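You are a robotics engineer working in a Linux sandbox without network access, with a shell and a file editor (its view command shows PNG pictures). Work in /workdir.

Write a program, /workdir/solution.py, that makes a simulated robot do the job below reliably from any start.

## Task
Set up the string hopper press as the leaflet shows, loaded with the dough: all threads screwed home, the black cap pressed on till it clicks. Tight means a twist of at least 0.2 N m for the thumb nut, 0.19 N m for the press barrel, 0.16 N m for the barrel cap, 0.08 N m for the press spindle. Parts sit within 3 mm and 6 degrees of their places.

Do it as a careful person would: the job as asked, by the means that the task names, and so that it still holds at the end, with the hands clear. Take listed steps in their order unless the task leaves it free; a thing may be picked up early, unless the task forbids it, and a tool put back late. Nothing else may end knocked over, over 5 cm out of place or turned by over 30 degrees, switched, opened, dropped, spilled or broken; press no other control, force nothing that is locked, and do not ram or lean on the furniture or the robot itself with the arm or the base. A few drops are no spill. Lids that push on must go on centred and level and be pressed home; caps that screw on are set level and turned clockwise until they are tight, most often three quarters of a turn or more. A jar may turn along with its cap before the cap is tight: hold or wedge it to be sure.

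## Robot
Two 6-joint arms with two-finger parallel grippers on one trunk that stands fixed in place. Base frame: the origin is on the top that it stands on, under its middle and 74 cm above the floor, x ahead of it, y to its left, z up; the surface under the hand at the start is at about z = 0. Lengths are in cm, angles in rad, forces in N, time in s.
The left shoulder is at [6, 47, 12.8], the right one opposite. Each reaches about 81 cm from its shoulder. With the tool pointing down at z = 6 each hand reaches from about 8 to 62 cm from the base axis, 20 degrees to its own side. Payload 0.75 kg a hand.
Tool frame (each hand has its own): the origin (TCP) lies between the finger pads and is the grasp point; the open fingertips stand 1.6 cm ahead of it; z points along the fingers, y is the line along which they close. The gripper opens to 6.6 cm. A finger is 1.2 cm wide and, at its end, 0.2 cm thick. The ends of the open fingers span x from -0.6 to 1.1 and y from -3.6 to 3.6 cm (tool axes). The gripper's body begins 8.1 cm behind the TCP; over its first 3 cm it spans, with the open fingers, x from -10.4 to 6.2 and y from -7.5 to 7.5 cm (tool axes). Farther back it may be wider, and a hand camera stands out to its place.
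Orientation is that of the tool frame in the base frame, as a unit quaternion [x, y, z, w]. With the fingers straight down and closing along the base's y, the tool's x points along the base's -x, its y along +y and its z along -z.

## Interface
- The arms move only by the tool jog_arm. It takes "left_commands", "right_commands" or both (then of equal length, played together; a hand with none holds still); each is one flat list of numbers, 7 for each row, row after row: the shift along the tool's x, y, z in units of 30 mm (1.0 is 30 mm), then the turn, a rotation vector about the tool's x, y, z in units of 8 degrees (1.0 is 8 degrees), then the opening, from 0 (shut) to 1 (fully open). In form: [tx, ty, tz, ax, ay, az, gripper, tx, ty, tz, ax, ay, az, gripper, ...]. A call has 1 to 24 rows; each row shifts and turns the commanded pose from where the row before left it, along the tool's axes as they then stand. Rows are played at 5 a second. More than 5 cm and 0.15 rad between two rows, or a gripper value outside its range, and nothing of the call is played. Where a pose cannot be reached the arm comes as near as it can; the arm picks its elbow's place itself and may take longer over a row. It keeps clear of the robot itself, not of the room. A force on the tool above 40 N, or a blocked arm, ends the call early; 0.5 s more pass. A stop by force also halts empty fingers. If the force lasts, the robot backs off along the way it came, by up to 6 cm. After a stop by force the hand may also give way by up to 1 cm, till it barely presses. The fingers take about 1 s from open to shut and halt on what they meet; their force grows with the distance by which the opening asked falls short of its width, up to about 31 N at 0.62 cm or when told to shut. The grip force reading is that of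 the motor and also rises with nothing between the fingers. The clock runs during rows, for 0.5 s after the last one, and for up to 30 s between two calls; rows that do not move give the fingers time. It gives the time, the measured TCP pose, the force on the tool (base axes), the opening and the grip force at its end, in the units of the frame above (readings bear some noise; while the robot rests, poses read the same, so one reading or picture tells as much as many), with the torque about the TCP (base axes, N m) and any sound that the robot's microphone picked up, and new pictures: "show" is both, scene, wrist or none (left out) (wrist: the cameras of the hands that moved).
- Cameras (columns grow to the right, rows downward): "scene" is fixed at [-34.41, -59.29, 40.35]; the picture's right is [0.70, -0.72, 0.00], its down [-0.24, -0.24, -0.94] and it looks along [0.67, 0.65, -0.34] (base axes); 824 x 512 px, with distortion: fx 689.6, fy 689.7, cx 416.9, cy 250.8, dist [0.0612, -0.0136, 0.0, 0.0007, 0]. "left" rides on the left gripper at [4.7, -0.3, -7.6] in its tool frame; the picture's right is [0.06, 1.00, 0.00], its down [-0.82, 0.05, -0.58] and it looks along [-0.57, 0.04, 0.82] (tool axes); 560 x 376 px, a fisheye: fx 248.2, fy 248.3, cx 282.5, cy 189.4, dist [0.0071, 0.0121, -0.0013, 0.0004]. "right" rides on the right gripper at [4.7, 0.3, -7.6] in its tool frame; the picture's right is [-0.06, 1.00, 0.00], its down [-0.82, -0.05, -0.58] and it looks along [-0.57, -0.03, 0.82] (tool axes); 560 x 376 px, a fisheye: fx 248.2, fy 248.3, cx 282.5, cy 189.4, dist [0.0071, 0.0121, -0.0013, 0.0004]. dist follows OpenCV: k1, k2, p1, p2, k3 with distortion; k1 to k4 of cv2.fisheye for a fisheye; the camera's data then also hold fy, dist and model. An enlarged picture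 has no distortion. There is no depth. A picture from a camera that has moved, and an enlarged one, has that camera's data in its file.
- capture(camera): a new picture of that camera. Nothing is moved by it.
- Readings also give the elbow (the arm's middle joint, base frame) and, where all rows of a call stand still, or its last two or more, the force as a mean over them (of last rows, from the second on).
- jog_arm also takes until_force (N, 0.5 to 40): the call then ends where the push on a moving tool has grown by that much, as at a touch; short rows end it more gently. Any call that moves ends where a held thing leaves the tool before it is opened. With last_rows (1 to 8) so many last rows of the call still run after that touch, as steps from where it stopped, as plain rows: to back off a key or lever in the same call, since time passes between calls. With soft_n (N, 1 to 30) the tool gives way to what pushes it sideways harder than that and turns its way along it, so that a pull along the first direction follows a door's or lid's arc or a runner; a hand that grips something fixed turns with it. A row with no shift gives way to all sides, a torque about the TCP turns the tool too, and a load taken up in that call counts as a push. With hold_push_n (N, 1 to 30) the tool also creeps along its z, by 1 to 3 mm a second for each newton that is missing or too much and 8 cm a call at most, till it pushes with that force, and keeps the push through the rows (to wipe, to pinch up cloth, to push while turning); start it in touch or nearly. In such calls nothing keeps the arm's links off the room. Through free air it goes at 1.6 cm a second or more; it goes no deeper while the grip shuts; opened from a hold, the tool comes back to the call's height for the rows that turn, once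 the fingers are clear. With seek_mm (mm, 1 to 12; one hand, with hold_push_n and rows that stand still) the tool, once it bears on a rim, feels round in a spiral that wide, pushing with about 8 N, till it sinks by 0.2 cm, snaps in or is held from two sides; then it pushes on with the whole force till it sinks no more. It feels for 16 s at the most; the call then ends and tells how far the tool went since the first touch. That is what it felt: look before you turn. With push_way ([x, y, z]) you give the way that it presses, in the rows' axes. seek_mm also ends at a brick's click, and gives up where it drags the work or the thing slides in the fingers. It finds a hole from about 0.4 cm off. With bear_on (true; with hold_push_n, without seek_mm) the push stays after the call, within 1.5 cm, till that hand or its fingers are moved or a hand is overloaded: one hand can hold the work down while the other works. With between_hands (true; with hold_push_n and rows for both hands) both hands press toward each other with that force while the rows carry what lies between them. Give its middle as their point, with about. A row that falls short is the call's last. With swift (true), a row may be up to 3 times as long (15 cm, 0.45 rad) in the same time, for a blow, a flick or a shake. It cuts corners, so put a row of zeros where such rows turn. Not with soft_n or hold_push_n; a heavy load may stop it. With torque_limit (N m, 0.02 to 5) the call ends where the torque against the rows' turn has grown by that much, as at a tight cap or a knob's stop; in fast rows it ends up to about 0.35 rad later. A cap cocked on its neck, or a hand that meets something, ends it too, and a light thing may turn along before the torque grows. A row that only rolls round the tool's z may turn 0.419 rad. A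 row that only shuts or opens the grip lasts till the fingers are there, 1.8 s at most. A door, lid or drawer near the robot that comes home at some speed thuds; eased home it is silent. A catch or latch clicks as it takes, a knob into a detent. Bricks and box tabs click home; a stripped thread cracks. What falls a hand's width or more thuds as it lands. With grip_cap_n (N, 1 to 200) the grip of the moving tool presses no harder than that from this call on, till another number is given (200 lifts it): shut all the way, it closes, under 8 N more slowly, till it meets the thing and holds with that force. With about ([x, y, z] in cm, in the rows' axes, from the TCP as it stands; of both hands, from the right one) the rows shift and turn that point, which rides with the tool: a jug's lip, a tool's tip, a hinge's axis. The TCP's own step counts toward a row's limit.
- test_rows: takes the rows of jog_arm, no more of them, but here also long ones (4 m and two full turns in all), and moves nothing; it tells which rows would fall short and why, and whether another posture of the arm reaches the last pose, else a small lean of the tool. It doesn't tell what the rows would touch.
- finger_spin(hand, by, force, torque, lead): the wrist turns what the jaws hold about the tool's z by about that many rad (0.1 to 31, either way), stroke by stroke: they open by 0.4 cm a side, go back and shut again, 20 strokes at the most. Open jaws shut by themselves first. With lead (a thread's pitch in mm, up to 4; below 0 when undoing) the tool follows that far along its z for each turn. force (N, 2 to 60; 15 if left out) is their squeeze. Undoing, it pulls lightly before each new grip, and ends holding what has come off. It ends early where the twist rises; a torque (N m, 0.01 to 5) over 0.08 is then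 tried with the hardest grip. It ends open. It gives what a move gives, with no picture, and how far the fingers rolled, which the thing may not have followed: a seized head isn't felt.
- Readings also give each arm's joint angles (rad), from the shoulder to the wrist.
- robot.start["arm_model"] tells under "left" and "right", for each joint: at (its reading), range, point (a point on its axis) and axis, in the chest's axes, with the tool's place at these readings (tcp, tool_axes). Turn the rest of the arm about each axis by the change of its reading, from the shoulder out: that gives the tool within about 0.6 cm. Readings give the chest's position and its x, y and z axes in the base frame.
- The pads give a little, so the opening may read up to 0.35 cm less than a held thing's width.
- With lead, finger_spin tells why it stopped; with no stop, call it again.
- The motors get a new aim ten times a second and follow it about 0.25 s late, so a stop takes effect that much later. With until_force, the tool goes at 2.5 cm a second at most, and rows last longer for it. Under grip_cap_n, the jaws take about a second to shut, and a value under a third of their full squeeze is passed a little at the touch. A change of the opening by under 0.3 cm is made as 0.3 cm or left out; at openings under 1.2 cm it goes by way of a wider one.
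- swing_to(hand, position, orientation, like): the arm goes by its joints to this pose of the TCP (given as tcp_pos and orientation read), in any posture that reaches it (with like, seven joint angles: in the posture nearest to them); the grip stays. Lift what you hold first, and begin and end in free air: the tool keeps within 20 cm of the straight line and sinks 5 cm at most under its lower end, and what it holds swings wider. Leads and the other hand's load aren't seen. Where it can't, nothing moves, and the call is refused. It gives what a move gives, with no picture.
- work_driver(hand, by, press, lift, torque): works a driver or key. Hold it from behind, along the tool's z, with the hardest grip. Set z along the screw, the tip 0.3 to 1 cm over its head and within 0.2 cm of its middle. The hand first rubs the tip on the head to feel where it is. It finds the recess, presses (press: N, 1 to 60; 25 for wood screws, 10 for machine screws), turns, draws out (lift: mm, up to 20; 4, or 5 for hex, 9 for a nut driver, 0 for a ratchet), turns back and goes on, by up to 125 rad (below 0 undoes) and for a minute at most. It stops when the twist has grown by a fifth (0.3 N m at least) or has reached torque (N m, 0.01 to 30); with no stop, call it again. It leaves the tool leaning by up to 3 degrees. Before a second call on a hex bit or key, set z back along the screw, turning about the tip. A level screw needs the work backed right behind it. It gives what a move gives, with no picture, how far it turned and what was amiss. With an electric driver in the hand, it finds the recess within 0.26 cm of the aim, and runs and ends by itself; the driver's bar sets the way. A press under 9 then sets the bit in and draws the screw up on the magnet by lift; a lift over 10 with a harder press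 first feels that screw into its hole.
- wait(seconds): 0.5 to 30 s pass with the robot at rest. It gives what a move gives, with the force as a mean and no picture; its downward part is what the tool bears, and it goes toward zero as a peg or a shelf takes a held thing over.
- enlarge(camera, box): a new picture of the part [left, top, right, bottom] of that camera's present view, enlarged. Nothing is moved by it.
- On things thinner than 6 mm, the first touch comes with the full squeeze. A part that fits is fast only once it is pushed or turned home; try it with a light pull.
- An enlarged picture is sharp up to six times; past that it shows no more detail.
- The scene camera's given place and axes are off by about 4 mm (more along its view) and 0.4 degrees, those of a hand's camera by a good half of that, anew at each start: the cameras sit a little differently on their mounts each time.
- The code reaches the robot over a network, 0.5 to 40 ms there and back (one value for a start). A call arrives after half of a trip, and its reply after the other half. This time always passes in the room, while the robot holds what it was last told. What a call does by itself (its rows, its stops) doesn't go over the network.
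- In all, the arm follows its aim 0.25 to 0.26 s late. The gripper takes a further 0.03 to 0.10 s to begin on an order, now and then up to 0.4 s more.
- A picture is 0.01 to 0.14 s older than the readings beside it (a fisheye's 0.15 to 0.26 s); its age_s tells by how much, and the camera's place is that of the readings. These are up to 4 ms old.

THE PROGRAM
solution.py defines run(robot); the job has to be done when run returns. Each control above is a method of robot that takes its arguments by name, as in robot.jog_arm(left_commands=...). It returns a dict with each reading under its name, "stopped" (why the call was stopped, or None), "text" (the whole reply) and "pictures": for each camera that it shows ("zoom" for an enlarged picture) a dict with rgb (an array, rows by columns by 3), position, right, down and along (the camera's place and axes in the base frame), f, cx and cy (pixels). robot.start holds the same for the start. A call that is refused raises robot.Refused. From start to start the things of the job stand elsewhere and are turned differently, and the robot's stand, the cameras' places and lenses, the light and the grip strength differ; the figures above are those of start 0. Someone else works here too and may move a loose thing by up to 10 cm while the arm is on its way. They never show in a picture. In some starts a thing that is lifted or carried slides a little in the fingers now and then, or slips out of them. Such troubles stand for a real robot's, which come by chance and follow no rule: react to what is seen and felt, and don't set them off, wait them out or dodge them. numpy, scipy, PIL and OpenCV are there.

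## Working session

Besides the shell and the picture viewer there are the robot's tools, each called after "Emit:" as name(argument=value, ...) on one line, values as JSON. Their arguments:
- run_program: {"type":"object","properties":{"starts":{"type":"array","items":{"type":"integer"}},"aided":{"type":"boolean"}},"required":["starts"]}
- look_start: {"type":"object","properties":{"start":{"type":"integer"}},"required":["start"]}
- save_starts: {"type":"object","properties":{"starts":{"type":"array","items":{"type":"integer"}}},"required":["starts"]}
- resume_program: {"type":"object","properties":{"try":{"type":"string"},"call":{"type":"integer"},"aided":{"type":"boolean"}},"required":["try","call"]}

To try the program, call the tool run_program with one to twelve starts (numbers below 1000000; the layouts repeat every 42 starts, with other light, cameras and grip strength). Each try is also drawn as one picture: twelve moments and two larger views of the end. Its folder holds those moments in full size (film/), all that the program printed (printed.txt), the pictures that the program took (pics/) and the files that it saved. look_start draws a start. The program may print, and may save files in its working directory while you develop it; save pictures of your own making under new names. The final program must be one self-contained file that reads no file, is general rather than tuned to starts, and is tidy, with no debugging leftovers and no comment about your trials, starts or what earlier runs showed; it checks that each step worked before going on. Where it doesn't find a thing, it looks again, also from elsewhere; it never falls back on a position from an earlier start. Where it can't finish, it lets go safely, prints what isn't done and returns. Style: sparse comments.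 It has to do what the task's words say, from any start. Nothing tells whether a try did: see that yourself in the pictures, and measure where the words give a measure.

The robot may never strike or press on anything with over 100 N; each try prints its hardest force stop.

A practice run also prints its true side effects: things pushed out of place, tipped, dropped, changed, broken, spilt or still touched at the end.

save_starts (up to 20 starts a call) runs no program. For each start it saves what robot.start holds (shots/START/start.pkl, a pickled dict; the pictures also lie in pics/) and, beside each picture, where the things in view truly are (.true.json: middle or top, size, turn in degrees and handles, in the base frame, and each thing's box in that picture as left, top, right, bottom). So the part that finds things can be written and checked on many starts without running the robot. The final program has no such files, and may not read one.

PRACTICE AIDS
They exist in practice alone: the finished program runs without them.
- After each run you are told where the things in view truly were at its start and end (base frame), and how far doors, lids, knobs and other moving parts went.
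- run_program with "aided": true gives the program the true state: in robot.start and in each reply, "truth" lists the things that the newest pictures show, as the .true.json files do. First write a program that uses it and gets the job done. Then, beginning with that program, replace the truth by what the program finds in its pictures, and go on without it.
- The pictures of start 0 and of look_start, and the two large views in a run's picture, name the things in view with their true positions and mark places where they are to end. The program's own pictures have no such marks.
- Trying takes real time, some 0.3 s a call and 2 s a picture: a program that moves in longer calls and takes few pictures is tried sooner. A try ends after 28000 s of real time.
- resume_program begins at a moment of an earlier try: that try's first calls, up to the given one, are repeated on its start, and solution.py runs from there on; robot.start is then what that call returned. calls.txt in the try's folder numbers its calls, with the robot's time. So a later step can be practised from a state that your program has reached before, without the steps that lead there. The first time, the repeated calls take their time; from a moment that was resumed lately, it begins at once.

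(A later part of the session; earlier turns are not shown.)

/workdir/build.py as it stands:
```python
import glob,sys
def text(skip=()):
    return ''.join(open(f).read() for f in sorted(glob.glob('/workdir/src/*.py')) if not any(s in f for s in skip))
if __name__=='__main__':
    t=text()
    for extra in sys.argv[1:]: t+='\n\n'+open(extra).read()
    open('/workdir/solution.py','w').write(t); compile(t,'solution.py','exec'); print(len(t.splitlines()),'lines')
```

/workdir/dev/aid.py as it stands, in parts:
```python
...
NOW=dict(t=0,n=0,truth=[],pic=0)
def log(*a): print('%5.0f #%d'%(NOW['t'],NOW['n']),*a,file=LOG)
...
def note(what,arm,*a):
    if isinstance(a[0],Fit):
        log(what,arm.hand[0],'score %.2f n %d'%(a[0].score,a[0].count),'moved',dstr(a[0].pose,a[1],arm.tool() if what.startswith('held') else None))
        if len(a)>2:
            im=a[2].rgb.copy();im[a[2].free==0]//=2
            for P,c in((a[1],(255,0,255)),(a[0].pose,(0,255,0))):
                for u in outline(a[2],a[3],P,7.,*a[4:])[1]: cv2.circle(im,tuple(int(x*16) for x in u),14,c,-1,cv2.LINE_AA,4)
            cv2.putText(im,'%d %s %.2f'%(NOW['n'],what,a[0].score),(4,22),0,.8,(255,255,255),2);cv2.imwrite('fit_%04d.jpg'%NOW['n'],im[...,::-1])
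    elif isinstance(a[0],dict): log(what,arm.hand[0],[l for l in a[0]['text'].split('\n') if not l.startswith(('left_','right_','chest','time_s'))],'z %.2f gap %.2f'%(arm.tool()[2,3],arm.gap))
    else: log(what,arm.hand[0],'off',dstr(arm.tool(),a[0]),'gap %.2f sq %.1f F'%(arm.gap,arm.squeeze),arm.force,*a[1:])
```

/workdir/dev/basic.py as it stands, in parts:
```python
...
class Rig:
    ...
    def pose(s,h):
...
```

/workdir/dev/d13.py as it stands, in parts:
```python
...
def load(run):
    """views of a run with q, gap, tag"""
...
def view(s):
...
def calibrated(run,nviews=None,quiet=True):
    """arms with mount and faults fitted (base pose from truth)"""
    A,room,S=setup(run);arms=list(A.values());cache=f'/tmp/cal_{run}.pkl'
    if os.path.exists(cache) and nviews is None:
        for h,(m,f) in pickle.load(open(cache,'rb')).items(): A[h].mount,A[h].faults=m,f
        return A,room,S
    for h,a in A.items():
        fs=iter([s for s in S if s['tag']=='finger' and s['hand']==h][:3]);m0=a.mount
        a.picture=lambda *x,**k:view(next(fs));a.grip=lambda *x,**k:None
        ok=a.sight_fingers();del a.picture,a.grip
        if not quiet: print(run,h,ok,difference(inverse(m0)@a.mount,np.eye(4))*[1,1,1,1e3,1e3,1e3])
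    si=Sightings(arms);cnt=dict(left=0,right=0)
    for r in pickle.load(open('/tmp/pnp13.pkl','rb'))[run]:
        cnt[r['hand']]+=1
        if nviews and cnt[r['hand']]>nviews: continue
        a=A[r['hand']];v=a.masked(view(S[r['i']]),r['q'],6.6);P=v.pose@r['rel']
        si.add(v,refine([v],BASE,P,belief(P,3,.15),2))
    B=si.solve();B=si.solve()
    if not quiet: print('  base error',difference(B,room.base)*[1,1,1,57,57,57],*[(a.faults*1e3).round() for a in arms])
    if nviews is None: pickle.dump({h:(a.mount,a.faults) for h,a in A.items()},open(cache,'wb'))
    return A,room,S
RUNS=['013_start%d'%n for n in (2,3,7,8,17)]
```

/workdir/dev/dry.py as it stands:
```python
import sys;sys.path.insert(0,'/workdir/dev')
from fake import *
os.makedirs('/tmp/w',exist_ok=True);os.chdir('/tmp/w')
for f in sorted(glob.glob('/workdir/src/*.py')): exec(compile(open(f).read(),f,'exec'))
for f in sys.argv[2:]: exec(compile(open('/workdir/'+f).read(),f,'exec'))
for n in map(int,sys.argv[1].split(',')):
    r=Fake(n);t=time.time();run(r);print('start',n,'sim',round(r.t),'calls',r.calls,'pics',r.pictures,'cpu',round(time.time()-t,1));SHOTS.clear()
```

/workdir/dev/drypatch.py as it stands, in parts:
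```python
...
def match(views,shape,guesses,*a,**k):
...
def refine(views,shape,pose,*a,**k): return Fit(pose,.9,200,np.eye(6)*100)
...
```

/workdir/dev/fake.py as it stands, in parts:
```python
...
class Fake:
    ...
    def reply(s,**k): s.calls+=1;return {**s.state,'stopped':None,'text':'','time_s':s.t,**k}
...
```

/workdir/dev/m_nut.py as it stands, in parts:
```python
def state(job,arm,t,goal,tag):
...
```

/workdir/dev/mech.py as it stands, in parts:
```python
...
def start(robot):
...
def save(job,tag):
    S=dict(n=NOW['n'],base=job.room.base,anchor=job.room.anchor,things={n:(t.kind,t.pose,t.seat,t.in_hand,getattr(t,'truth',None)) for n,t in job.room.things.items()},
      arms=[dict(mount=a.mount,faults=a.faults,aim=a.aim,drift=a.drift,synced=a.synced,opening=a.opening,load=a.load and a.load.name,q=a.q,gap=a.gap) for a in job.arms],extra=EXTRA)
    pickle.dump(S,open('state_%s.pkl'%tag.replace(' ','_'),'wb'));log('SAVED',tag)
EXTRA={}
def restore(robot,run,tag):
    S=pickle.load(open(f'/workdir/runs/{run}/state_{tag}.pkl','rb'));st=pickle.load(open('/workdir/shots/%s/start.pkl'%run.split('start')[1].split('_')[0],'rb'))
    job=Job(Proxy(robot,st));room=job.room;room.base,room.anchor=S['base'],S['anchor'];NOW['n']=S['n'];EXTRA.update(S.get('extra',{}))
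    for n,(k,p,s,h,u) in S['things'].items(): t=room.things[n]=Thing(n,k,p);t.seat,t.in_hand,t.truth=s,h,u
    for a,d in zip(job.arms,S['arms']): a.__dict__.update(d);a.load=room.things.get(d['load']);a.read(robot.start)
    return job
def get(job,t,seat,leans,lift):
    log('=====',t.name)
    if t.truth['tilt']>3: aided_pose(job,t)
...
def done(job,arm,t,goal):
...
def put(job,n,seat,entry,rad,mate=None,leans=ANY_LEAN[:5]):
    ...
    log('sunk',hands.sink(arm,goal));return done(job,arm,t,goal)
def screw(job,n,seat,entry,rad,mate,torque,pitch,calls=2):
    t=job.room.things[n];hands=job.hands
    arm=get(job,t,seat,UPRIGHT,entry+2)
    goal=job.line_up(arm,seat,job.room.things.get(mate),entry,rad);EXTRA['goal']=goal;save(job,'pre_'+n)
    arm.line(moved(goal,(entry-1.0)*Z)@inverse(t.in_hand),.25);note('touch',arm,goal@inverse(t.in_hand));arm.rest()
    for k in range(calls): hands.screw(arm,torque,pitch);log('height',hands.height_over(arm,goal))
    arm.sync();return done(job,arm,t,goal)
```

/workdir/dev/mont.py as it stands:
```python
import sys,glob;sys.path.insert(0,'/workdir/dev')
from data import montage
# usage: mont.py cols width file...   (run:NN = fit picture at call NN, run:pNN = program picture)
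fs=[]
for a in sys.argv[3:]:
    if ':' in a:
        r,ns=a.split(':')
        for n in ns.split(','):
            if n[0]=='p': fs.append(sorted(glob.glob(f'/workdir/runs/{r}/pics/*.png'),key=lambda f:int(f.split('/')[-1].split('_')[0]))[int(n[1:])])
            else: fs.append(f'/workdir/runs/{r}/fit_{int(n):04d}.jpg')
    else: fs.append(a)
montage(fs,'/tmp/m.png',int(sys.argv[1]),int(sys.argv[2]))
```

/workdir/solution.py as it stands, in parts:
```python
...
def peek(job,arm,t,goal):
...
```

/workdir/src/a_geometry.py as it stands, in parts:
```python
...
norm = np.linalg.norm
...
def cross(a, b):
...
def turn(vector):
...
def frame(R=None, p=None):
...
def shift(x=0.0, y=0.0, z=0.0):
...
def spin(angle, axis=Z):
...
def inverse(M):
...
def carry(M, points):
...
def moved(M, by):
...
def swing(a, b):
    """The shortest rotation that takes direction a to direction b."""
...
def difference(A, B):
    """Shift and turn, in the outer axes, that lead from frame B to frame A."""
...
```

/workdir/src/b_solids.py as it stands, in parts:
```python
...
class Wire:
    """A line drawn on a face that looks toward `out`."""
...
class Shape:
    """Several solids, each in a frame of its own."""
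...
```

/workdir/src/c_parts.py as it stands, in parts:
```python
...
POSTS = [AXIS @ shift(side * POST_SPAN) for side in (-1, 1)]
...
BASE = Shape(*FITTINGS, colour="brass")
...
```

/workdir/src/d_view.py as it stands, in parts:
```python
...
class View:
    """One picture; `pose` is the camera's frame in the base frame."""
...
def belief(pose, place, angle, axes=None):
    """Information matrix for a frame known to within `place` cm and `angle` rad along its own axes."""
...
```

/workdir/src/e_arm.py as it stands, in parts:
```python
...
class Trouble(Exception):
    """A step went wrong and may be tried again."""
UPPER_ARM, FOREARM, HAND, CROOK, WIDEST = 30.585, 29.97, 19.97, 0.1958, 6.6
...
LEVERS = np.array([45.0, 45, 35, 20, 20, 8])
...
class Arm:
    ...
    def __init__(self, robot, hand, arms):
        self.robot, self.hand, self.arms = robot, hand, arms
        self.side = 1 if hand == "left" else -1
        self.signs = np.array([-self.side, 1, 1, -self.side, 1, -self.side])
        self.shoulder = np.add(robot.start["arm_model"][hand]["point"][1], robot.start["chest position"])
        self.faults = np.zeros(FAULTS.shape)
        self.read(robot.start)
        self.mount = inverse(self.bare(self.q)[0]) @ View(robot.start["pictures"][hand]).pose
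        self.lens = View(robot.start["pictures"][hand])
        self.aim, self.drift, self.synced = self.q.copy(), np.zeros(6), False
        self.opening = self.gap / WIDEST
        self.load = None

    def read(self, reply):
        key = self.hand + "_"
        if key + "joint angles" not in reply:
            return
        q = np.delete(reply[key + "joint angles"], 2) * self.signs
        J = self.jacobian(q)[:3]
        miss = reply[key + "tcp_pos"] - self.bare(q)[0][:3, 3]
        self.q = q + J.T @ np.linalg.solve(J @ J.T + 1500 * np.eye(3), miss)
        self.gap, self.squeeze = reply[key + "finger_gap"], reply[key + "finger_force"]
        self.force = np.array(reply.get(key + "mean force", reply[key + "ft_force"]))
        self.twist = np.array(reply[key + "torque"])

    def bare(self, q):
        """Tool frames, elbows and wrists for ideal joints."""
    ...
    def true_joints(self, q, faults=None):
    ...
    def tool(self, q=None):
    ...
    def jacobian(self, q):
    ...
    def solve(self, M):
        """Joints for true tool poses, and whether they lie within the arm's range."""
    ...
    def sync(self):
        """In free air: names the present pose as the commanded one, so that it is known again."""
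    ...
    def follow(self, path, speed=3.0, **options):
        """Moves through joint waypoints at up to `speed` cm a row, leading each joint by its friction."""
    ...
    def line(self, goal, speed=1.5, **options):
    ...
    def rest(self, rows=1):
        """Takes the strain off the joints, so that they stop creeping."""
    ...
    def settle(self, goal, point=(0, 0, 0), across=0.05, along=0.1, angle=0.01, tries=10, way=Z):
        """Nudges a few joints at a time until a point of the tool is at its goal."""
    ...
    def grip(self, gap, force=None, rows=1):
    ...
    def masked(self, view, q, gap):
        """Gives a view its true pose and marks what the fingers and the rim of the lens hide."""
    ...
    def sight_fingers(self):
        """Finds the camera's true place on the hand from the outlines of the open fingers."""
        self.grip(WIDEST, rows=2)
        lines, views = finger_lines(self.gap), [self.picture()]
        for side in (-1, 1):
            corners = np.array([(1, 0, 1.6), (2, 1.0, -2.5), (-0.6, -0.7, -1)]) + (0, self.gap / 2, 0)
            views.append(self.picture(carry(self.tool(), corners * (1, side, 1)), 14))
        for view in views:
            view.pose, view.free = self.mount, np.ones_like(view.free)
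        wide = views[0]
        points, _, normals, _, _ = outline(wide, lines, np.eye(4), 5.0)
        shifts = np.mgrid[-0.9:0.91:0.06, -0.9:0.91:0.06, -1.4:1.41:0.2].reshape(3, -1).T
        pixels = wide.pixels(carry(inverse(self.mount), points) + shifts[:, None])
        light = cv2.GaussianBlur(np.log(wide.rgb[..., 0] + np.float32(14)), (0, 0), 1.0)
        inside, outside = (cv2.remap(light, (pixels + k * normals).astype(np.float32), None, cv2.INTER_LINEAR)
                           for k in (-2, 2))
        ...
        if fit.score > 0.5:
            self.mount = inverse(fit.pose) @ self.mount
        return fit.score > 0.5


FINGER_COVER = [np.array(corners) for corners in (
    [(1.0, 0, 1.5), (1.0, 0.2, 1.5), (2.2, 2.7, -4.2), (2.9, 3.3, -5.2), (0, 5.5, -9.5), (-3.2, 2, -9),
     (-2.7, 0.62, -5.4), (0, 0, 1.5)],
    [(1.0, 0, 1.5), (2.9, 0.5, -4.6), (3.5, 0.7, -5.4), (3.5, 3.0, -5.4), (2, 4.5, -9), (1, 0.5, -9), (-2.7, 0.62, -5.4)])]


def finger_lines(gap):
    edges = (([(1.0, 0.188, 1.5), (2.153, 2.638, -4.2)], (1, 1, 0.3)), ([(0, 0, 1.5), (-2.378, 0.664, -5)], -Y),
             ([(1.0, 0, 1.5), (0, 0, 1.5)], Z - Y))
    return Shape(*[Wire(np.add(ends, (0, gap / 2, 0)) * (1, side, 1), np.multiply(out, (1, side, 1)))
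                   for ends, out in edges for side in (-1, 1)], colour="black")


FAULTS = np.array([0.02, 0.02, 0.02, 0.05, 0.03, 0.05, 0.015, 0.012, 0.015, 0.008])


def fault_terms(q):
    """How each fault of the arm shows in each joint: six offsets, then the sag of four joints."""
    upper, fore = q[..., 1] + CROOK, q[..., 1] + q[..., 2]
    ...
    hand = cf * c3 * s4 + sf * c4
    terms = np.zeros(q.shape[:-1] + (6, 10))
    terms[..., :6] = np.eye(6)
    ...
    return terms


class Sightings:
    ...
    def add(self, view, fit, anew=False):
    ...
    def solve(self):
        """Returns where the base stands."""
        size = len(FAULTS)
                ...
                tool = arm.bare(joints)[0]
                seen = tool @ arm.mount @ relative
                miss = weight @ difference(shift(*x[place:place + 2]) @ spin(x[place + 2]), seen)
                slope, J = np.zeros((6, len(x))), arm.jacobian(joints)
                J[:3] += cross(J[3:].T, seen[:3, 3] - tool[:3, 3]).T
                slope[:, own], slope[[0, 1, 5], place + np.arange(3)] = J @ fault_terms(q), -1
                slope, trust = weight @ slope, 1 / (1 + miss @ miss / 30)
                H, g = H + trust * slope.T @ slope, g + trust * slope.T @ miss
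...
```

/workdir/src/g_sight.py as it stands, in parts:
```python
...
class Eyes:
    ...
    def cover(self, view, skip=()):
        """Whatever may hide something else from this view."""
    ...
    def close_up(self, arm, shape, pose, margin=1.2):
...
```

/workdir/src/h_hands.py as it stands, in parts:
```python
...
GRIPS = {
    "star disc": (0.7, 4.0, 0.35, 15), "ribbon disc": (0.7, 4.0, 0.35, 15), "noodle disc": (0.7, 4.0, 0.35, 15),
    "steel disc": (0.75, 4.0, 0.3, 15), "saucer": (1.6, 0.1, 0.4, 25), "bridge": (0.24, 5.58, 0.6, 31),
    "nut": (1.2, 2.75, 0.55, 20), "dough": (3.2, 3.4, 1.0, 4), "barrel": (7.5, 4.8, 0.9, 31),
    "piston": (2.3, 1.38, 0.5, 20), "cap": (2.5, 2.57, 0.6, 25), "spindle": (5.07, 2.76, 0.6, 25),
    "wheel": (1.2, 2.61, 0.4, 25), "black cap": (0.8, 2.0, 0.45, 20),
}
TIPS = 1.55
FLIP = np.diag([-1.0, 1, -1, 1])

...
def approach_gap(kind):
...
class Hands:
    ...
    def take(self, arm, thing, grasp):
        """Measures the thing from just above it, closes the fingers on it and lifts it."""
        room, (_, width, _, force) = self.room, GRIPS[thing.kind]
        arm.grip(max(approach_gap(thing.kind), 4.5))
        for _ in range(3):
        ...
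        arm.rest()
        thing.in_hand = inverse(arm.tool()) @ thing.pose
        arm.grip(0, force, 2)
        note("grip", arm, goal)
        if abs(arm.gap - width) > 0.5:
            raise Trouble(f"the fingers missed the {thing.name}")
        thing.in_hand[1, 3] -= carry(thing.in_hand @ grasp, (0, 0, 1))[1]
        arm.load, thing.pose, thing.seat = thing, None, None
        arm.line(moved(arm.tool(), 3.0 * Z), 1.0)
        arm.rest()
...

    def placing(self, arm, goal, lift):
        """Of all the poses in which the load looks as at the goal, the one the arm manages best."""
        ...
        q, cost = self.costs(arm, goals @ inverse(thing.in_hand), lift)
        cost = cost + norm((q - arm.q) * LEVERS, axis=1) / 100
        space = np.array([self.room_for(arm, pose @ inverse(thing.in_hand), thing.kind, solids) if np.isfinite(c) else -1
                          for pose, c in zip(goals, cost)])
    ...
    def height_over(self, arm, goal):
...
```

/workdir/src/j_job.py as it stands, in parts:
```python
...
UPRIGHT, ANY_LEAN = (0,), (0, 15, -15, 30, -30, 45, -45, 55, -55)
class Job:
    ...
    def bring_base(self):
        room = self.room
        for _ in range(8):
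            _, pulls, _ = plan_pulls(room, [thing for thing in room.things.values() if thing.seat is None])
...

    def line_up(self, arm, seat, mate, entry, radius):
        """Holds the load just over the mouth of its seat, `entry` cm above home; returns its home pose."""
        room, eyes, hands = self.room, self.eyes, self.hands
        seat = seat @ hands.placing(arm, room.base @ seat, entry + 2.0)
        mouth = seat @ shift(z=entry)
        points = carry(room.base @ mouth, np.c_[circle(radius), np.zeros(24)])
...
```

```bash
cd /workdir && python - <<'E'
p='dev/mech.py';s=open(p).read()
s=s.replace("a.load=room.things.get(d['load']);a.read(robot.start)","""a.load=room.things.get(d['load'])
    for a in job.arms:
        if hasattr(robot,'put'): robot.k[a.hand].q=a.q;robot.put(a.hand,a.bare(a.aim)[0]);robot.state[a.hand+'_finger_gap']=a.gap
        else: a.read(robot.start)""")
open(p,'w').write(s)
E
python dev/dry.py 2 dev/aid.py dev/drypatch.py dev/mech.py dev/m_nut.py; tail -2 /tmp/w/log.txt; python build.py dev/aid.py dev/mech.py dev/m_nut.py
```

```text
start 2 sim 151 calls 121 pics 12 cpu 0.2
  151 #450 tighten h 1.17 q5 -2.370 lead 0.004 gap 5.58 sq 0.1 F [ 0.2 -1.1  0. ] T [ 0.   -0.09  0.  ] xy [ 0.62 -1.92]
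  151 #451 tighten h 1.17 q5 -2.340 lead 0.004 gap 5.58 sq 0.1 F [ 0.2 -1.1  0. ] T [ 0.   -0.09  0.  ] xy [ 0.62 -1.92]
1761 lines
```

Emit:
resume_program(try="016_start2", call=331, aided=true)

```text
start 2: the program ran to its end; ended at 445 s after 0 calls; force stops 0; side effects: hp nut0 is still touched; picture: runs/017_start2/film.png
truly, at the start (base frame, cm): press base middle [41.2, 7.4, 4.5], turned -91.0 degrees; steel saucer middle [34.5, 42.0, 1.9], turned -90.0 degrees; press bridge middle [46.0, 37.5, 2.6], turned -90.0 degrees; steel disc middle [22.8, -9.7, 1.5], turned 123.0 degrees; star disc middle [22.2, 44.4, 1.5], turned 77.0 degrees; ribbon disc middle [23.1, 23.0, 1.5], turned 124.0 degrees; noodle disc middle [3.9, 22.0, 0.6], turned 108.0 degrees; dough roll middle [22.9, -18.5, 3.3], turned 5.0 degrees; press piston middle [21.7, -30.8, 2.3], turned 57.0 degrees; hand wheel middle [34.0, -11.7, 1.7], turned -11.0 degrees; thumb nut middle [38.9, 30.8, 1.8], turned -117.0 degrees; thumb nut middle [36.5, 25.1, 1.8], turned 102.0 degrees; press barrel middle [44.4, -11.4, 3.6], turned -127.0 degrees; barrel cap middle [30.2, -27.3, 2.6], turned -70.0 degrees; press spindle middle [32.8, -45.7, 1.3], turned -76.0 degrees; wheel cap middle [40.8, -31.6, 1.7], turned -73.0 degrees
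truly, at the end (base frame, cm): press base middle [17.9, 5.2, 4.5], turned -76.0 degrees; steel saucer middle [20.2, 5.7, 3.2], turned -45.0 degrees; press bridge middle [20.2, 5.7, 7.7], turned 104.0 degrees; steel disc middle [22.8, -9.7, 1.5], turned 123.0 degrees; star disc middle [10.3, 10.0, 2.8], turned -15.0 degrees; ribbon disc middle [12.0, 3.6, 2.8], turned 105.0 degrees; noodle disc middle [13.5, -2.8, 2.8], turned 161.0 degrees; dough roll middle [22.9, -18.5, 3.3], turned 5.0 degrees; press piston middle [21.7, -30.8, 2.3], turned 57.0 degrees; hand wheel middle [34.0, -11.7, 1.7], turned -11.0 degrees; thumb nut middle [18.4, 12.8, 10.1], turned -166.0 degrees; thumb nut middle [36.5, 25.1, 1.8], turned 102.0 degrees; press barrel middle [44.4, -11.4, 3.6], turned -127.0 degrees; barrel cap middle [30.2, -27.3, 2.6], turned -70.0 degrees; press spindle middle [32.8, -45.7, 1.3], turned -76.0 degrees; wheel cap middle [40.8, -31.6, 1.7], turned -73.0 degrees
crash
```

```bash
cd /workdir; tail -6 runs/017_start2/log.txt
```

```text
    job=restore(robot,'016_start2','pre_thumb_nut');room=job.room;hands=job.hands;arm=job.arms[0];t=arm.load;goal=EXTRA['goal'];entry=1.52;back=inverse(t.in_hand)
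  File "solution.py", line 1695, in restore
    if hasattr(robot,'put'): robot.k[a.hand].q=a.q;robot.put(a.hand,a.bare(a.aim)[0]);robot.state[a.hand+'_finger_gap']=a.gap
                             ~~~~~~~^^^^^^^^
TypeError: 'function' object is not subscriptable
```

```bash
cd /workdir && sed -i "s/if hasattr(robot,'put'):/if type(robot).__name__=='Fake':/" dev/mech.py && python build.py dev/aid.py dev/mech.py dev/m_nut.py
```

```text
1761 lines
```

Emit:
resume_program(try="016_start2", call=331, aided=true)

```text
start 2: the program ran to its end; ended at 541 s after 69 calls; force stops 0; side effects: none; picture: runs/018_start2/film.png
truly, at the start (base frame, cm): press base middle [41.2, 7.4, 4.5], turned -91.0 degrees; steel saucer middle [34.5, 42.0, 1.9], turned -90.0 degrees; press bridge middle [46.0, 37.5, 2.6], turned -90.0 degrees; steel disc middle [22.8, -9.7, 1.5], turned 123.0 degrees; star disc middle [22.2, 44.4, 1.5], turned 77.0 degrees; ribbon disc middle [23.1, 23.0, 1.5], turned 124.0 degrees; noodle disc middle [3.9, 22.0, 0.6], turned 108.0 degrees; dough roll middle [22.9, -18.5, 3.3], turned 5.0 degrees; press piston middle [21.7, -30.8, 2.3], turned 57.0 degrees; hand wheel middle [34.0, -11.7, 1.7], turned -11.0 degrees; thumb nut middle [38.9, 30.8, 1.8], turned -117.0 degrees; thumb nut middle [36.5, 25.1, 1.8], turned 102.0 degrees; press barrel middle [44.4, -11.4, 3.6], turned -127.0 degrees; barrel cap middle [30.2, -27.3, 2.6], turned -70.0 degrees; press spindle middle [32.8, -45.7, 1.3], turned -76.0 degrees; wheel cap middle [40.8, -31.6, 1.7], turned -73.0 degrees
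truly, at the end (base frame, cm): press base middle [19.0, 5.4, 4.5], turned -81.0 degrees; steel saucer middle [21.3, 5.7, 3.2], turned -50.0 degrees; press bridge middle [21.3, 5.7, 7.7], turned 99.0 degrees; steel disc middle [22.8, -9.7, 1.5], turned 123.0 degrees; star disc middle [11.8, 10.8, 2.8], turned -20.0 degrees; ribbon disc middle [12.9, 4.3, 2.8], turned 100.0 degrees; noodle disc middle [13.9, -2.2, 2.8], turned 156.0 degrees; dough roll middle [22.9, -18.5, 3.3], turned 5.0 degrees; press piston middle [21.7, -30.8, 2.3], turned 57.0 degrees; hand wheel middle [34.0, -11.7, 1.7], turned -11.0 degrees; thumb nut middle [20.2, 12.9, 8.8], turned -130.0 degrees; thumb nut middle [36.5, 25.1, 1.8], turned 102.0 degrees; press barrel middle [44.4, -11.4, 3.6], turned -127.0 degrees; barrel cap middle [30.2, -27.3, 2.6], turned -70.0 degrees; press spindle middle [32.8, -45.7, 1.3], turned -76.0 degrees; wheel cap middle [40.8, -31.6, 1.7], turned -73.0 degrees
```

```bash
cd /workdir; cut -c1-200 runs/018_start2/log.txt | sed 's/  */ /g'
```

```text
 0 #331 start h 1.79 q5 0.138 lead 0.001 gap 2.71 sq 17.6 F [ 0. -0.1 -4. ] T [0.19 0.16 0.01] xy [-0.1 0.1]
 0 #332 truth [18.4, 12.8, 10.1] -166.0 1 [9.2, 11.0]
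 450 #337 rolled h 1.77 q5 -2.601 lead 0.011 gap 2.71 sq 17.2 F [-2.5 7.6 -1.8] T [0.15 0.07 0.07] xy [-0.06 -0.14]
 452 #338 down h 1.67 q5 -2.595 lead 0.009 gap 2.71 sq 17.6 F [ 2.3 -9.9 -0.4] T [ 0.22 0.02 -0.02] xy [-0.08 -0.32]
 454 #339 down h 1.42 q5 -2.594 lead 0.007 gap 2.71 sq 17.6 F [-0.5 -0.9 3.6] T [0.19 0.1 0.03] xy [ 0.02 -0.33]
 456 #340 down h 1.25 q5 -2.601 lead 0.007 gap 2.71 sq 17.5 F [ 2.7 -4. 4.4] T [0.12 0.13 0. ] xy [-0. -0.3]
 456 #341 truth [18.4, 12.9, 9.6] -10.0 4 [8.5, 10.6]
 458 #342 turn False h 1.08 q5 -0.846 lead 0.019 gap 2.71 sq 17.8 F [-0.7 1.1 2.1] T [-0.15 0.03 0.06] xy [-0.12 -0.16]
 461 #344 turn False h 1.02 q5 0.918 lead 0.018 gap 2.69 sq 17.9 F [0.9 2.7 2.2] T [0.08 0.11 0.03] xy [ 0.12 -0.06]
 466 #346 turn False h 0.97 q5 2.686 lead 0.017 gap 2.69 sq 16.9 F [ 0. 1.6 -0.3] T [ 0.02 0. -0.02] xy [ 0.21 -0.26]
 466 #348 truth [18.4, 12.8, 9.3] 43.0 6 [8.2, 10.3]
 472 #351 back h 1.16 q5 -2.695 lead 0.001 gap 3.67 sq 0.1 F [ 1.2 -3.4 -0.1] T [ 0.22 0.12 -0.01] xy [ 0.18 -0.47]
 477 #353 turn False h 1.12 q5 -0.918 lead 0.026 gap 2.65 sq 17.9 F [-1. 5.1 0.8] T [-0.08 0.04 0.08] xy [ 0.01 -0.21]
 481 #355 turn False h 1.04 q5 0.883 lead 0.016 gap 2.65 sq 17.9 F [1.4 8.2 0.6] T [0.06 0.12 0.09] xy [ 0.44 -0.03]
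 485 #357 turn False h 1.01 q5 2.690 lead 0.018 gap 2.65 sq 17.9 F [ 1.4 -2.8 0.5] T [0.09 0.03 0.03] xy [ 0.46 -0.39]
 486 #359 truth [18.7, 12.7, 9.0] 94.0 0 [8.1, 9.9]
 491 #362 back h 1.14 q5 -2.686 lead -0.008 gap 3.76 sq 0.0 F [ 0.7 -0.9 -0.6] T [0.16 0.1 0.02] xy [ 0.47 -0.5 ]
 496 #364 turn False h 1.13 q5 -0.913 lead 0.019 gap 2.65 sq 17.8 F [-1.8 5.4 -0.3] T [-0.17 -0.02 0.12] xy [ 0.38 -0.28]
 500 #366 turn False h 1.04 q5 0.878 lead 0.024 gap 2.65 sq 18.1 F [2.9 4.3 1.2] T [0.21 0.22 0.12] xy [ 0.94 -0.08]
 504 #368 turn False h 1.01 q5 2.686 lead 0.021 gap 2.65 sq 18.7 F [-0.1 -0.5 -0.5] T [-0.36 -0.1 0.01] xy [ 0.94 -0.51]
 505 #370 truth [19.1, 12.6, 8.9] 154.0 0 [8.0, 9.8]
 510 #373 back h 1.18 q5 -2.691 lead -0.003 gap 3.76 sq 0.0 F [ 0.3 -1.8 0.1] T [0.23 0.01 0. ] xy [ 0.89 -0.66]
 514 #375 turn False h 1.14 q5 -0.915 lead 0.022 gap 2.65 sq 18.2 F [-2.2 6.3 -0.1] T [-0.07 0.01 0.1 ] xy [ 0.84 -0.36]
 518 #377 turn False h 1.05 q5 0.883 lead 0.018 gap 2.65 sq 18.4 F [5.3 2.8 2. ] T [0.22 0.1 0.13] xy [ 1.47 -0.16]
 522 #379 turn False h 1.04 q5 2.697 lead 0.013 gap 2.65 sq 17.9 F [ 2.4 -4.9 1. ] T [-0.01 0. 0.03] xy [ 1.44 -0.61]
 523 #381 truth [19.6, 12.5, 8.8] -147.0 0 [7.9, 9.7]
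 528 #384 back h 1.19 q5 -2.688 lead -0.005 gap 3.74 sq 0.0 F [-0.6 0.9 -3.7] T [-0.14 -0.04 -0.02] xy [ 1.4 -0.79]
 532 #386 !! jog_arm stopped in row 6 (left hand): the held thing left the tool; the commanded pose is now the measured one ['stopped in row 6 (left hand): the held thing left the tool; the command
 532 #386 turn True h 1.23 q5 -1.531 lead 0.000 gap 0.00 sq 15.1 F [ 0.3 -2. 1.1] T [ 0.13 0.07 -0.03] xy [ 0.59 -1.15]
 532 #387 SAVED seated
 533 #388 tighten h 1.23 q5 -1.506 lead 0.005 gap 0.00 sq 15.4 F [-0.8 -0.5 -0.8] T [ 0. -0.05 0.05] xy [ 0.59 -1.15]
 533 #389 tighten h 1.23 q5 -1.471 lead 0.000 gap 0.00 sq 15.0 F [-0.4 -0.6 -0.2] T [-0.06 -0.06 0.03] xy [ 0.58 -1.16]
 534 #390 tighten h 1.23 q5 -1.445 lead 0.004 gap 0.00 sq 15.6 F [-0.3 -2.3 1.3] T [ 0.18 -0.02 -0.01] xy [ 0.58 -1.16]
 535 #391 tighten h 1.23 q5 -1.410 lead -0.001 gap 0.00 sq 14.9 F [-0.7 0.6 -0.1] T [-0.02 -0.03 -0.01] xy [ 0.57 -1.16]
 536 #392 tighten h 1.23 q5 -1.386 lead 0.005 gap 0.00 sq 15.2 F [-0.1 0.1 -0.4] T [-0.06 -0.06 0.01] xy [ 0.57 -1.16]
 536 #393 tighten h 1.23 q5 -1.351 lead 0.000 gap 0.00 sq 14.8 F [-1. -0.4 -0.5] T [-0.04 -0.06 -0.01] xy [ 0.56 -1.17]
 537 #394 tighten h 1.23 q5 -1.325 lead 0.004 gap 0.00 sq 15.3 F [ 0.3 -2.9 2.1] T [0.18 0.05 0.02] xy [ 0.57 -1.16]
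 538 #395 tighten h 1.22 q5 -1.286 lead -0.005 gap 0.00 sq 14.6 F [ 0. -1.2 1.5] T [ 0.12 0.03 -0.04] xy [ 0.56 -1.16]
 539 #396 tighten h 1.22 q5 -1.262 lead 0.001 gap 0.00 sq 14.8 F [ 0.6 -1.2 0.8] T [0.11 0.04 0.03] xy [ 0.56 -1.16]
 539 #397 tighten h 1.22 q5 -1.234 lead 0.003 gap 0.00 sq 14.7 F [ 0.7 -0.3 1. ] T [0.13 0.04 0. ] xy [ 0.56 -1.16]
 540 #398 tighten h 1.22 q5 -1.197 lead -0.004 gap 0.00 sq 15.6 F [ 0.3 -1.6 1.3] T [ 0.14 -0.02 -0.02] xy [ 0.59 -1.15]
 541 #399 tighten h 1.21 q5 -1.171 lead 0.000 gap 0.00 sq 15.7 F [-0.1 -1.2 1.3] T [0.11 0.06 0. ] xy [ 0.59 -1.15]
```

```bash
cd /workdir && ls runs/018_start2/pics | head; python dev/mont.py 4 330 016_start2:309,319,323,324 018_start2:p0,p1,p2,p3; cat > /tmp/t.py <<'E'
import sys;sys.path.insert(0,'/workdir/dev')
from d13 import *
from scipy.optimize import least_squares
for run in RUNS:
    A,room,S=calibrated(run);arms=list(A.values());obs=[]
    for r in pickle.load(open('/tmp/pnp13.pkl','rb'))[run]:
        a=A[r['hand']];v=a.masked(view(S[r['i']]),r['q'],6.6);P=v.pose@r['rel'];f=refine([v],BASE,P,belief(P,3,.15),2)
        sp=np.linalg.inv(f.information+1e-3*np.eye(6))+np.diag([.04**2]*3+[.002**2]*3)
        obs.append((arms.index(a),r['q'],inverse(v.pose)@f.pose,np.linalg.cholesky(np.linalg.inv(sp)).T))
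    def res(x):
        B=shift(*x[:2])@spin(x[2]);out=[x[3:13]/FAULTS,x[13:23]/FAULTS,x[23:]/np.tile([.3,.3,.3,.005,.005,.005],2)]
        for k,q,rel,W in obs:
            a=arms[k];m=x[23+6*k:29+6*k];out.append(W@difference(B,a.bare(a.true_joints(q,x[3+10*k:13+10*k]))[0]@frame(turn(m[3:]),m[:3])@a.mount@rel))
        return np.concatenate(out)
    x=np.r_[room.base[:2,3],np.arctan2(room.base[1,0],room.base[0,0]),arms[0].faults,arms[1].faults,np.zeros(12)]
    r=least_squares(res,x,loss='soft_l1',f_scale=2);sd=np.sqrt(np.diag(np.linalg.inv(r.jac.T@r.jac)))
    print(run,'%.0f -> %.0f'%((res(x)**2).sum(),(r.fun**2).sum()),r.x[23:26],r.x[26:29]*1e3,r.x[29:32],r.x[32:35]*1e3,'sd',sd[23:26])
E
python /tmp/t.py
```

```text
374_zoom.json
374_zoom.png
383_zoom.json
383_zoom.png
390_zoom.json
390_zoom.png
402_zoom.json
402_zoom.png
414_zoom.json
414_zoom.png
013_start2 6959 -> 124 [-0.16  0.02  0.01] [ 0.02 -5.07 -0.54] [-0.21  0.03 -0.04] [-4.48  0.42 -0.34] sd [0.03 0.04 0.13]
013_start3 4672 -> 121 [-0.14  0.03  0.14] [ 1.48 -3.12 -0.68] [-0.19  0.05  0.14] [-1.52 -1.87 -0.16] sd [0.03 0.03 0.13]
013_start7 8383 -> 134 [-0.2   0.02  0.07] [-2.02 -2.51  0.1 ] [-0.2   0.03  0.03] [-5.3  -1.1  -0.19] sd [0.03 0.03 0.11]
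013_start8 2647 -> 58 [-0.15  0.03  0.11] [-0.15 -4.33  0.3 ] [-0.18  0.02 -0.05] [-2.11 -3.19  0.35] sd [0.03 0.04 0.07]
013_start17 4896 -> 148 [-0.2   0.01  0.18] [-1.   -0.58  0.25] [-0.18  0.05 -0.11] [-2.39 -1.61  0.11] sd [0.04 0.03 0.14]
```

View /tmp/m.png

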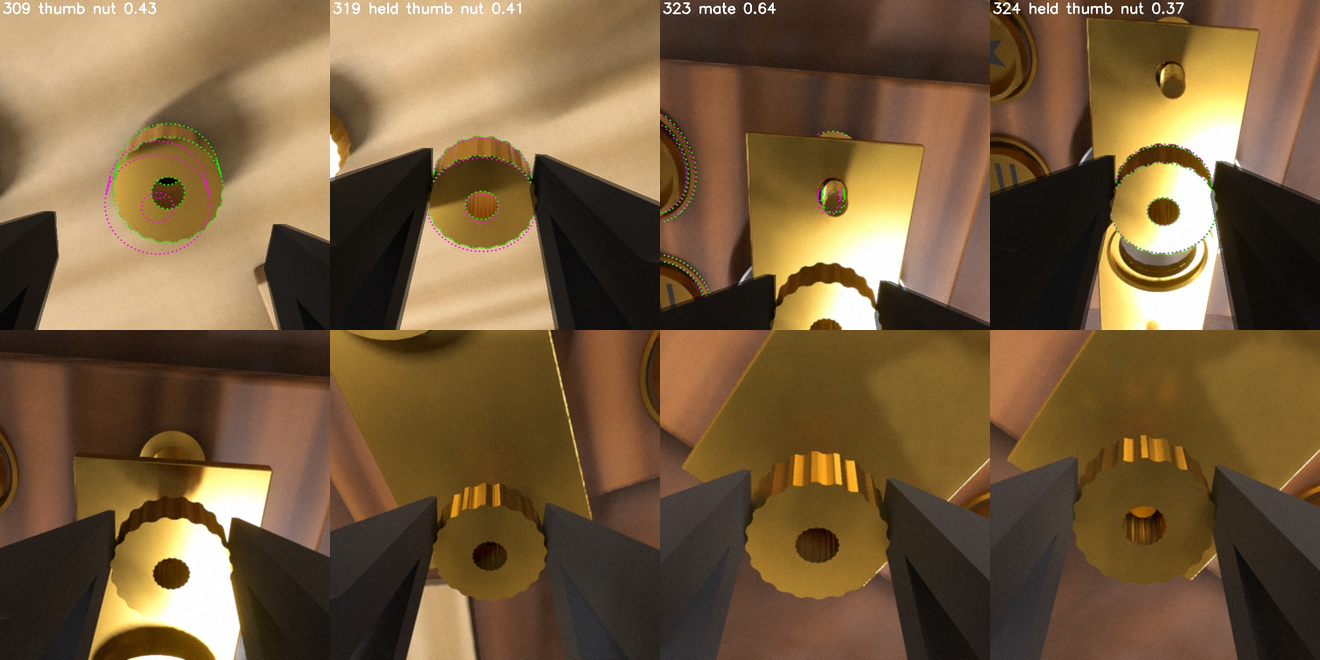

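```bash
cd /workdir
python - <<'E'
p='src/e_arm.py';s=open(p).read()
a=s.index('FINGER_COVER = ');b=s.index('def fault_terms')
s=s[:a]+'''FINGER_COVER = [np.array(corners) for corners in (
    [(0.82, 0, 1.5), (0.82, 0.2, 1.5), (2.0, 2.7, -4.2), (2.7, 3.3, -5.2), (-0.2, 5.5, -9.5), (-3.4, 2, -9),
     (-2.9, 0.62, -5.4), (-0.18, 0, 1.5)],
    [(0.82, 0, 1.5), (2.7, 0.5, -4.6), (3.3, 0.7, -5.4), (3.3, 3.0, -5.4), (1.8, 4.5, -9), (0.8, 0.5, -9), (-2.9, 0.62, -5.4)])]


def finger_lines(gap):
    edges = (([(0.82, 0.188, 1.5), (1.98, 2.638, -4.2)], (1, 1, 0.3)), ([(-0.18, 0, 1.5), (-2.55, 0.664, -5)], -Y),
             ([(0.82, 0, 1.5), (-0.18, 0, 1.5)], Z - Y))
    return Shape(*[Wire(np.add(ends, (0, gap / 2, 0)) * (1, side, 1), np.multiply(out, (1, side, 1)))
                   for ends, out in edges for side in (-1, 1)], colour="black")


# likely sizes of six joint offsets, the sag of four joints, and the camera's shift and turn on the hand
FAULTS = np.array([0.02, 0.02, 0.02, 0.05, 0.03, 0.05, 0.015, 0.012, 0.015, 0.008, 0.025, 0.02, 0.05, 0.004, 0.004, 0.002])


'''+s[b:]
s=s.replace('''    """How each fault of the arm shows in each joint: six offsets, then the sag of four joints."""''','''    """How each fault of the arm shows in each joint."""''')
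s=s.replace("terms = np.zeros(q.shape[:-1] + (6, 10))","terms = np.zeros(q.shape[:-1] + (6, len(FAULTS)))")
s=s.replace('''        self.mount = inverse(self.bare(self.q)[0]) @ View(robot.start["pictures"][hand]).pose
        self.lens = View(robot.start["pictures"][hand])
''','''        self.lens = View(robot.start["pictures"][hand])
        self.bracket = inverse(self.bare(self.q)[0]) @ self.lens.pose
''')
s=s.replace('''    def read(self, reply):''','''    @property
    def mount(self):
        return frame(turn(self.faults[13:]), self.faults[10:13]) @ self.bracket

    def read(self, reply):''')
s=s.replace("            self.mount = inverse(fit.pose) @ self.mount","            self.bracket = inverse(fit.pose) @ self.mount")
s=s.replace('''                seen = tool @ arm.mount @ relative
''','''                seen = tool @ frame(turn(x[own][13:]), x[own][10:13]) @ arm.bracket @ relative
''')
s=s.replace('''                slope, J = np.zeros((6, len(x))), arm.jacobian(joints)
                J[:3] += cross(J[3:].T, seen[:3, 3] - tool[:3, 3]).T
                slope[:, own], slope[[0, 1, 5], place + np.arange(3)] = J @ fault_terms(q), -1
''','''                slope, J = np.zeros((6, len(x))), arm.jacobian(joints) @ fault_terms(q)
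                J[:3, 10:13] = J[3:, 13:] = tool[:3, :3]
                J[:3] += cross(J[3:].T, seen[:3, 3] - tool[:3, 3]).T
                slope[:, own], slope[[0, 1, 5], place + np.arange(3)] = J, -1
''')
s=s.replace('''        self.twist = np.array(reply[key + "torque"])''','''        self.twist = -np.dot(reply[key + "torque"], self.bare(q)[0][:3, 2])''')
open(p,'w').write(s)

p='src/h_hands.py';s=open(p).read()
a=s.index('    def screw(')
s=s[:a]+'''    def regrip(self, arm, thing, axis):
        """Lets go, rolls the hand back, centres it on the part as seen from two sides, and grips again."""
        height, width, past, force = GRIPS[thing.kind]
        pose = frame(axis, carry(arm.tool() @ thing.in_hand, (0, 0, height))) @ shift(z=-height)
        arm.load, thing.pose = None, pose
        arm.opening = approach_gap(thing.kind) / WIDEST
        arm.rest(2)
        views = []
        for roll in (np.pi - STROKE, -STROKE):
            arm.roll(roll - arm.q[5])
            views.append(self.eyes.close_up(arm, thing.shape, pose))
        fit = match(views, thing.shape, [pose], 0.2, (0.004, 0.004, 0.01), self.eyes.cover(views[0], [thing]))
        note("regrip", arm, fit, pose, views[-1], thing.shape)
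        if fit.score < 0.25:
            raise Trouble(f"the {thing.name} is not seen between the fingers")
        thing.pose, tool = fit.pose, arm.tool()
        goal = frame(swing(tool[:3, 2], -axis[:, 2]) @ tool[:3, :3], carry(fit.pose, (0, 0, height + TIPS - past)))
        arm.settle(goal, (0, 0, 1), 0.04, 0.12, 0.012, 6)
        note("centred", arm, goal)
        arm.rest()
        self.close(arm, thing, force)

    def close(self, arm, thing, force):
        height, width = GRIPS[thing.kind][:2]
        held = inverse(arm.tool()) @ thing.pose
        arm.grip(0, force, 2)
        if abs(arm.gap - width) > 0.5:
            raise Trouble(f"the fingers missed the {thing.name}")
        if thing.kind != "saucer":
            held[1, 3] -= carry(held, (0, 0, height))[1]
        arm.load, thing.in_hand, thing.pose, thing.seat = thing, held, None, None

    def stroke(self, arm, sink):
        """Turns the load clockwise as far as the wrist goes, bearing down on it; tells whether it got stiff."""
        for part in (0.5, 1.0):
            arm.sync()
            arm.follow(arm.solve([moved(arm.tool(), -sink / 2 * Z)])[0], 0.3)
            stiff = arm.roll(part * (STROKE - arm.q[5]), 0.3, torque_limit=0.1)
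            note("stroke", arm, stiff)
            if stiff:
                return True
        return False
'''
s=s.replace('''        thing.in_hand = inverse(arm.tool()) @ thing.pose
        arm.grip(0, force, 2)
        note("grip", arm, goal)
        if abs(arm.gap - width) > 0.5:
            raise Trouble(f"the fingers missed the {thing.name}")
        thing.in_hand[1, 3] -= carry(thing.in_hand @ grasp, (0, 0, 1))[1]
        arm.load, thing.pose, thing.seat = thing, None, None
''','''        self.close(arm, thing, GRIPS[thing.kind][3])
        note("grip", arm, goal)
''').replace("        room, (_, width, _, force) = self.room, GRIPS[thing.kind]\n","        room = self.room\n").replace("TIPS = 1.55\n","TIPS, STROKE = 1.55, 2.85\n")
s=s.replace('''        cost = cost + norm((q - arm.q) * LEVERS, axis=1) / 100
''','''        cost = cost + (abs(q[:, 5] + 2.5) if wound else norm((q - arm.q) * LEVERS, axis=1) / 100)
''').replace("def placing(self, arm, goal, lift):","def placing(self, arm, goal, lift, wound=False):")
open(p,'w').write(s)
p='src/j_job.py';s=open(p).read()
s=s.replace("def line_up(self, arm, seat, mate, entry, radius):","def line_up(self, arm, seat, mate, entry, radius, wound=False):").replace("entry + 2.0)\n        mouth","entry + 2.0, wound)\n        mouth")
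open(p,'w').write(s)
p='dev/aid.py';s=open(p).read()
s=s.replace("    elif isinstance(a[0],dict):","    elif not isinstance(a[0],(dict,np.ndarray)): log(what,*a,'xyz',arm.tool()[:3,3],'q5 %.3f lead %.3f T %.2f gap %.2f sq %.0f'%(arm.q[5],arm.aim[5]-arm.q[5],arm.twist,arm.gap,arm.squeeze),arm.force.round())\n    elif isinstance(a[0],dict):")
open(p,'w').write(s)
p='dev/mech.py';s=open(p).read()
s=s.replace("dict(mount=a.mount,","dict(bracket=a.bracket,")
s=s.replace("""    for a in job.arms:
        if type(robot)""","""    for a in job.arms:
        if 'mount' in a.__dict__:
            a.bracket=shift(-.18)@a.__dict__.pop('mount');a.faults=np.r_[a.faults,np.zeros(6)]
            if a.load: a.load.in_hand=shift(-.18)@a.load.in_hand
        if type(robot)""")
a=s.index('def screw(job')
s=s[:a]+'''def peek(job,t,goal):
    for u in NOW['truth']:
        if norm(np.array(u['centre'][:2])-goal[:2,3])<2.5 and u['name']==t.name.replace(' 2',''): log('    truth',u['centre'],u['yaw'],u['tilt'],u['foot_top_z'])
def wind(job,arm,goal,pitch,most=.7):
    t=arm.load;hands=job.hands;axis=goal[:3,:3]
    for k in range(12):
        if hands.stroke(arm,pitch+(.25 if k==0 else 0)): break
        hands.regrip(arm,t,axis);peek(job,t,goal)
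    log('height',hands.height_over(arm,goal));save(job,'stiff_'+t.name)
    if arm.q[5]>2.2: hands.regrip(arm,t,axis)
    arm.grip(0,200,2)
    for k in range(14):
        arm.roll(.025);note('tighten',arm,k)
        if abs(arm.twist)>most: break
    arm.rest();arm.sync();return done(job,arm,t,frame(axis,(arm.tool()@t.in_hand)[:3,3]))
def screw(job,n,seat,entry,lead,rad,mate,pitch):
    t=job.room.things[n];hands=job.hands
    arm=get(job,t,seat,UPRIGHT,entry+2)
    goal=job.line_up(arm,seat,job.room.things.get(mate),entry,rad,True);EXTRA['goal']=goal;save(job,'pre_'+n)
    arm.line(moved(goal,(entry-lead)*Z)@inverse(t.in_hand),.2);note('touch',arm,goal@inverse(t.in_hand))
    return wind(job,arm,goal,pitch)
'''
open(p,'w').write(s)
E
cat > dev/m_nut.py <<'E'
@guard
def run(robot):
    job=restore(robot,'016_start2','pre_thumb_nut');room=job.room;hands=job.hands;arm=job.arms[0];t=arm.load;goal=EXTRA['goal'];entry=1.52
    arm.line(moved(arm.tool(),2*Z));goal=job.line_up(arm,POSTS[0]@shift(z=7.48),None,entry,.8,True)
    arm.line(moved(goal,(entry-.7)*Z)@inverse(t.in_hand),.2);note('touch',arm,goal@inverse(t.in_hand))
    wind(job,arm,goal,.125)
E
python dev/dry.py 2 dev/aid.py dev/drypatch.py dev/mech.py dev/m_nut.py; tail -2 /tmp/w/log.txt; python build.py dev/aid.py dev/mech.py dev/m_nut.py
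```

```text
start 2 sim 199 calls 173 pics 29 cpu 0.9
  195 #503    truth press base [41.2, 7.4, 4.5] local [ 3.89 23.78  4.5 ] yaw -91.0 tilt 0 [0.0, 9.0]
  199 #504 SAVED thumb nut
1794 lines
```

Emit:
resume_program(try="016_start2", call=331, aided=true)

```text
start 2: the program ran to its end; ended at 485 s after 39 calls; force stops 0; side effects: none; picture: runs/019_start2/film.png
truly, at the start (base frame, cm): press base middle [41.2, 7.4, 4.5], turned -91.0 degrees; steel saucer middle [34.5, 42.0, 1.9], turned -90.0 degrees; press bridge middle [46.0, 37.5, 2.6], turned -90.0 degrees; steel disc middle [22.8, -9.7, 1.5], turned 123.0 degrees; star disc middle [22.2, 44.4, 1.5], turned 77.0 degrees; ribbon disc middle [23.1, 23.0, 1.5], turned 124.0 degrees; noodle disc middle [3.9, 22.0, 0.6], turned 108.0 degrees; dough roll middle [22.9, -18.5, 3.3], turned 5.0 degrees; press piston middle [21.7, -30.8, 2.3], turned 57.0 degrees; hand wheel middle [34.0, -11.7, 1.7], turned -11.0 degrees; thumb nut middle [38.9, 30.8, 1.8], turned -117.0 degrees; thumb nut middle [36.5, 25.1, 1.8], turned 102.0 degrees; press barrel middle [44.4, -11.4, 3.6], turned -127.0 degrees; barrel cap middle [30.2, -27.3, 2.6], turned -70.0 degrees; press spindle middle [32.8, -45.7, 1.3], turned -76.0 degrees; wheel cap middle [40.8, -31.6, 1.7], turned -73.0 degrees
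truly, at the end (base frame, cm): press base middle [18.4, 4.6, 4.5], turned -78.0 degrees; steel saucer middle [20.6, 5.1, 3.2], turned -47.0 degrees; press bridge middle [20.6, 5.1, 7.7], turned 102.0 degrees; steel disc middle [22.8, -9.7, 1.5], turned 123.0 degrees; star disc middle [10.9, 9.7, 2.8], turned -18.0 degrees; ribbon disc middle [12.4, 3.3, 2.8], turned 102.0 degrees; noodle disc middle [13.6, -3.2, 2.8], turned 159.0 degrees; dough roll middle [22.9, -18.5, 3.3], turned 5.0 degrees; press piston middle [21.7, -30.8, 2.3], turned 57.0 degrees; hand wheel middle [34.0, -11.7, 1.7], turned -11.0 degrees; thumb nut middle [19.3, 12.2, 9.1], turned -102.0 degrees; thumb nut middle [36.5, 25.1, 1.8], turned 102.0 degrees; press barrel middle [44.4, -11.4, 3.6], turned -127.0 degrees; barrel cap middle [30.2, -27.3, 2.6], turned -70.0 degrees; press spindle middle [32.8, -45.7, 1.3], turned -76.0 degrees; wheel cap middle [40.8, -31.6, 1.7], turned -73.0 degrees
```

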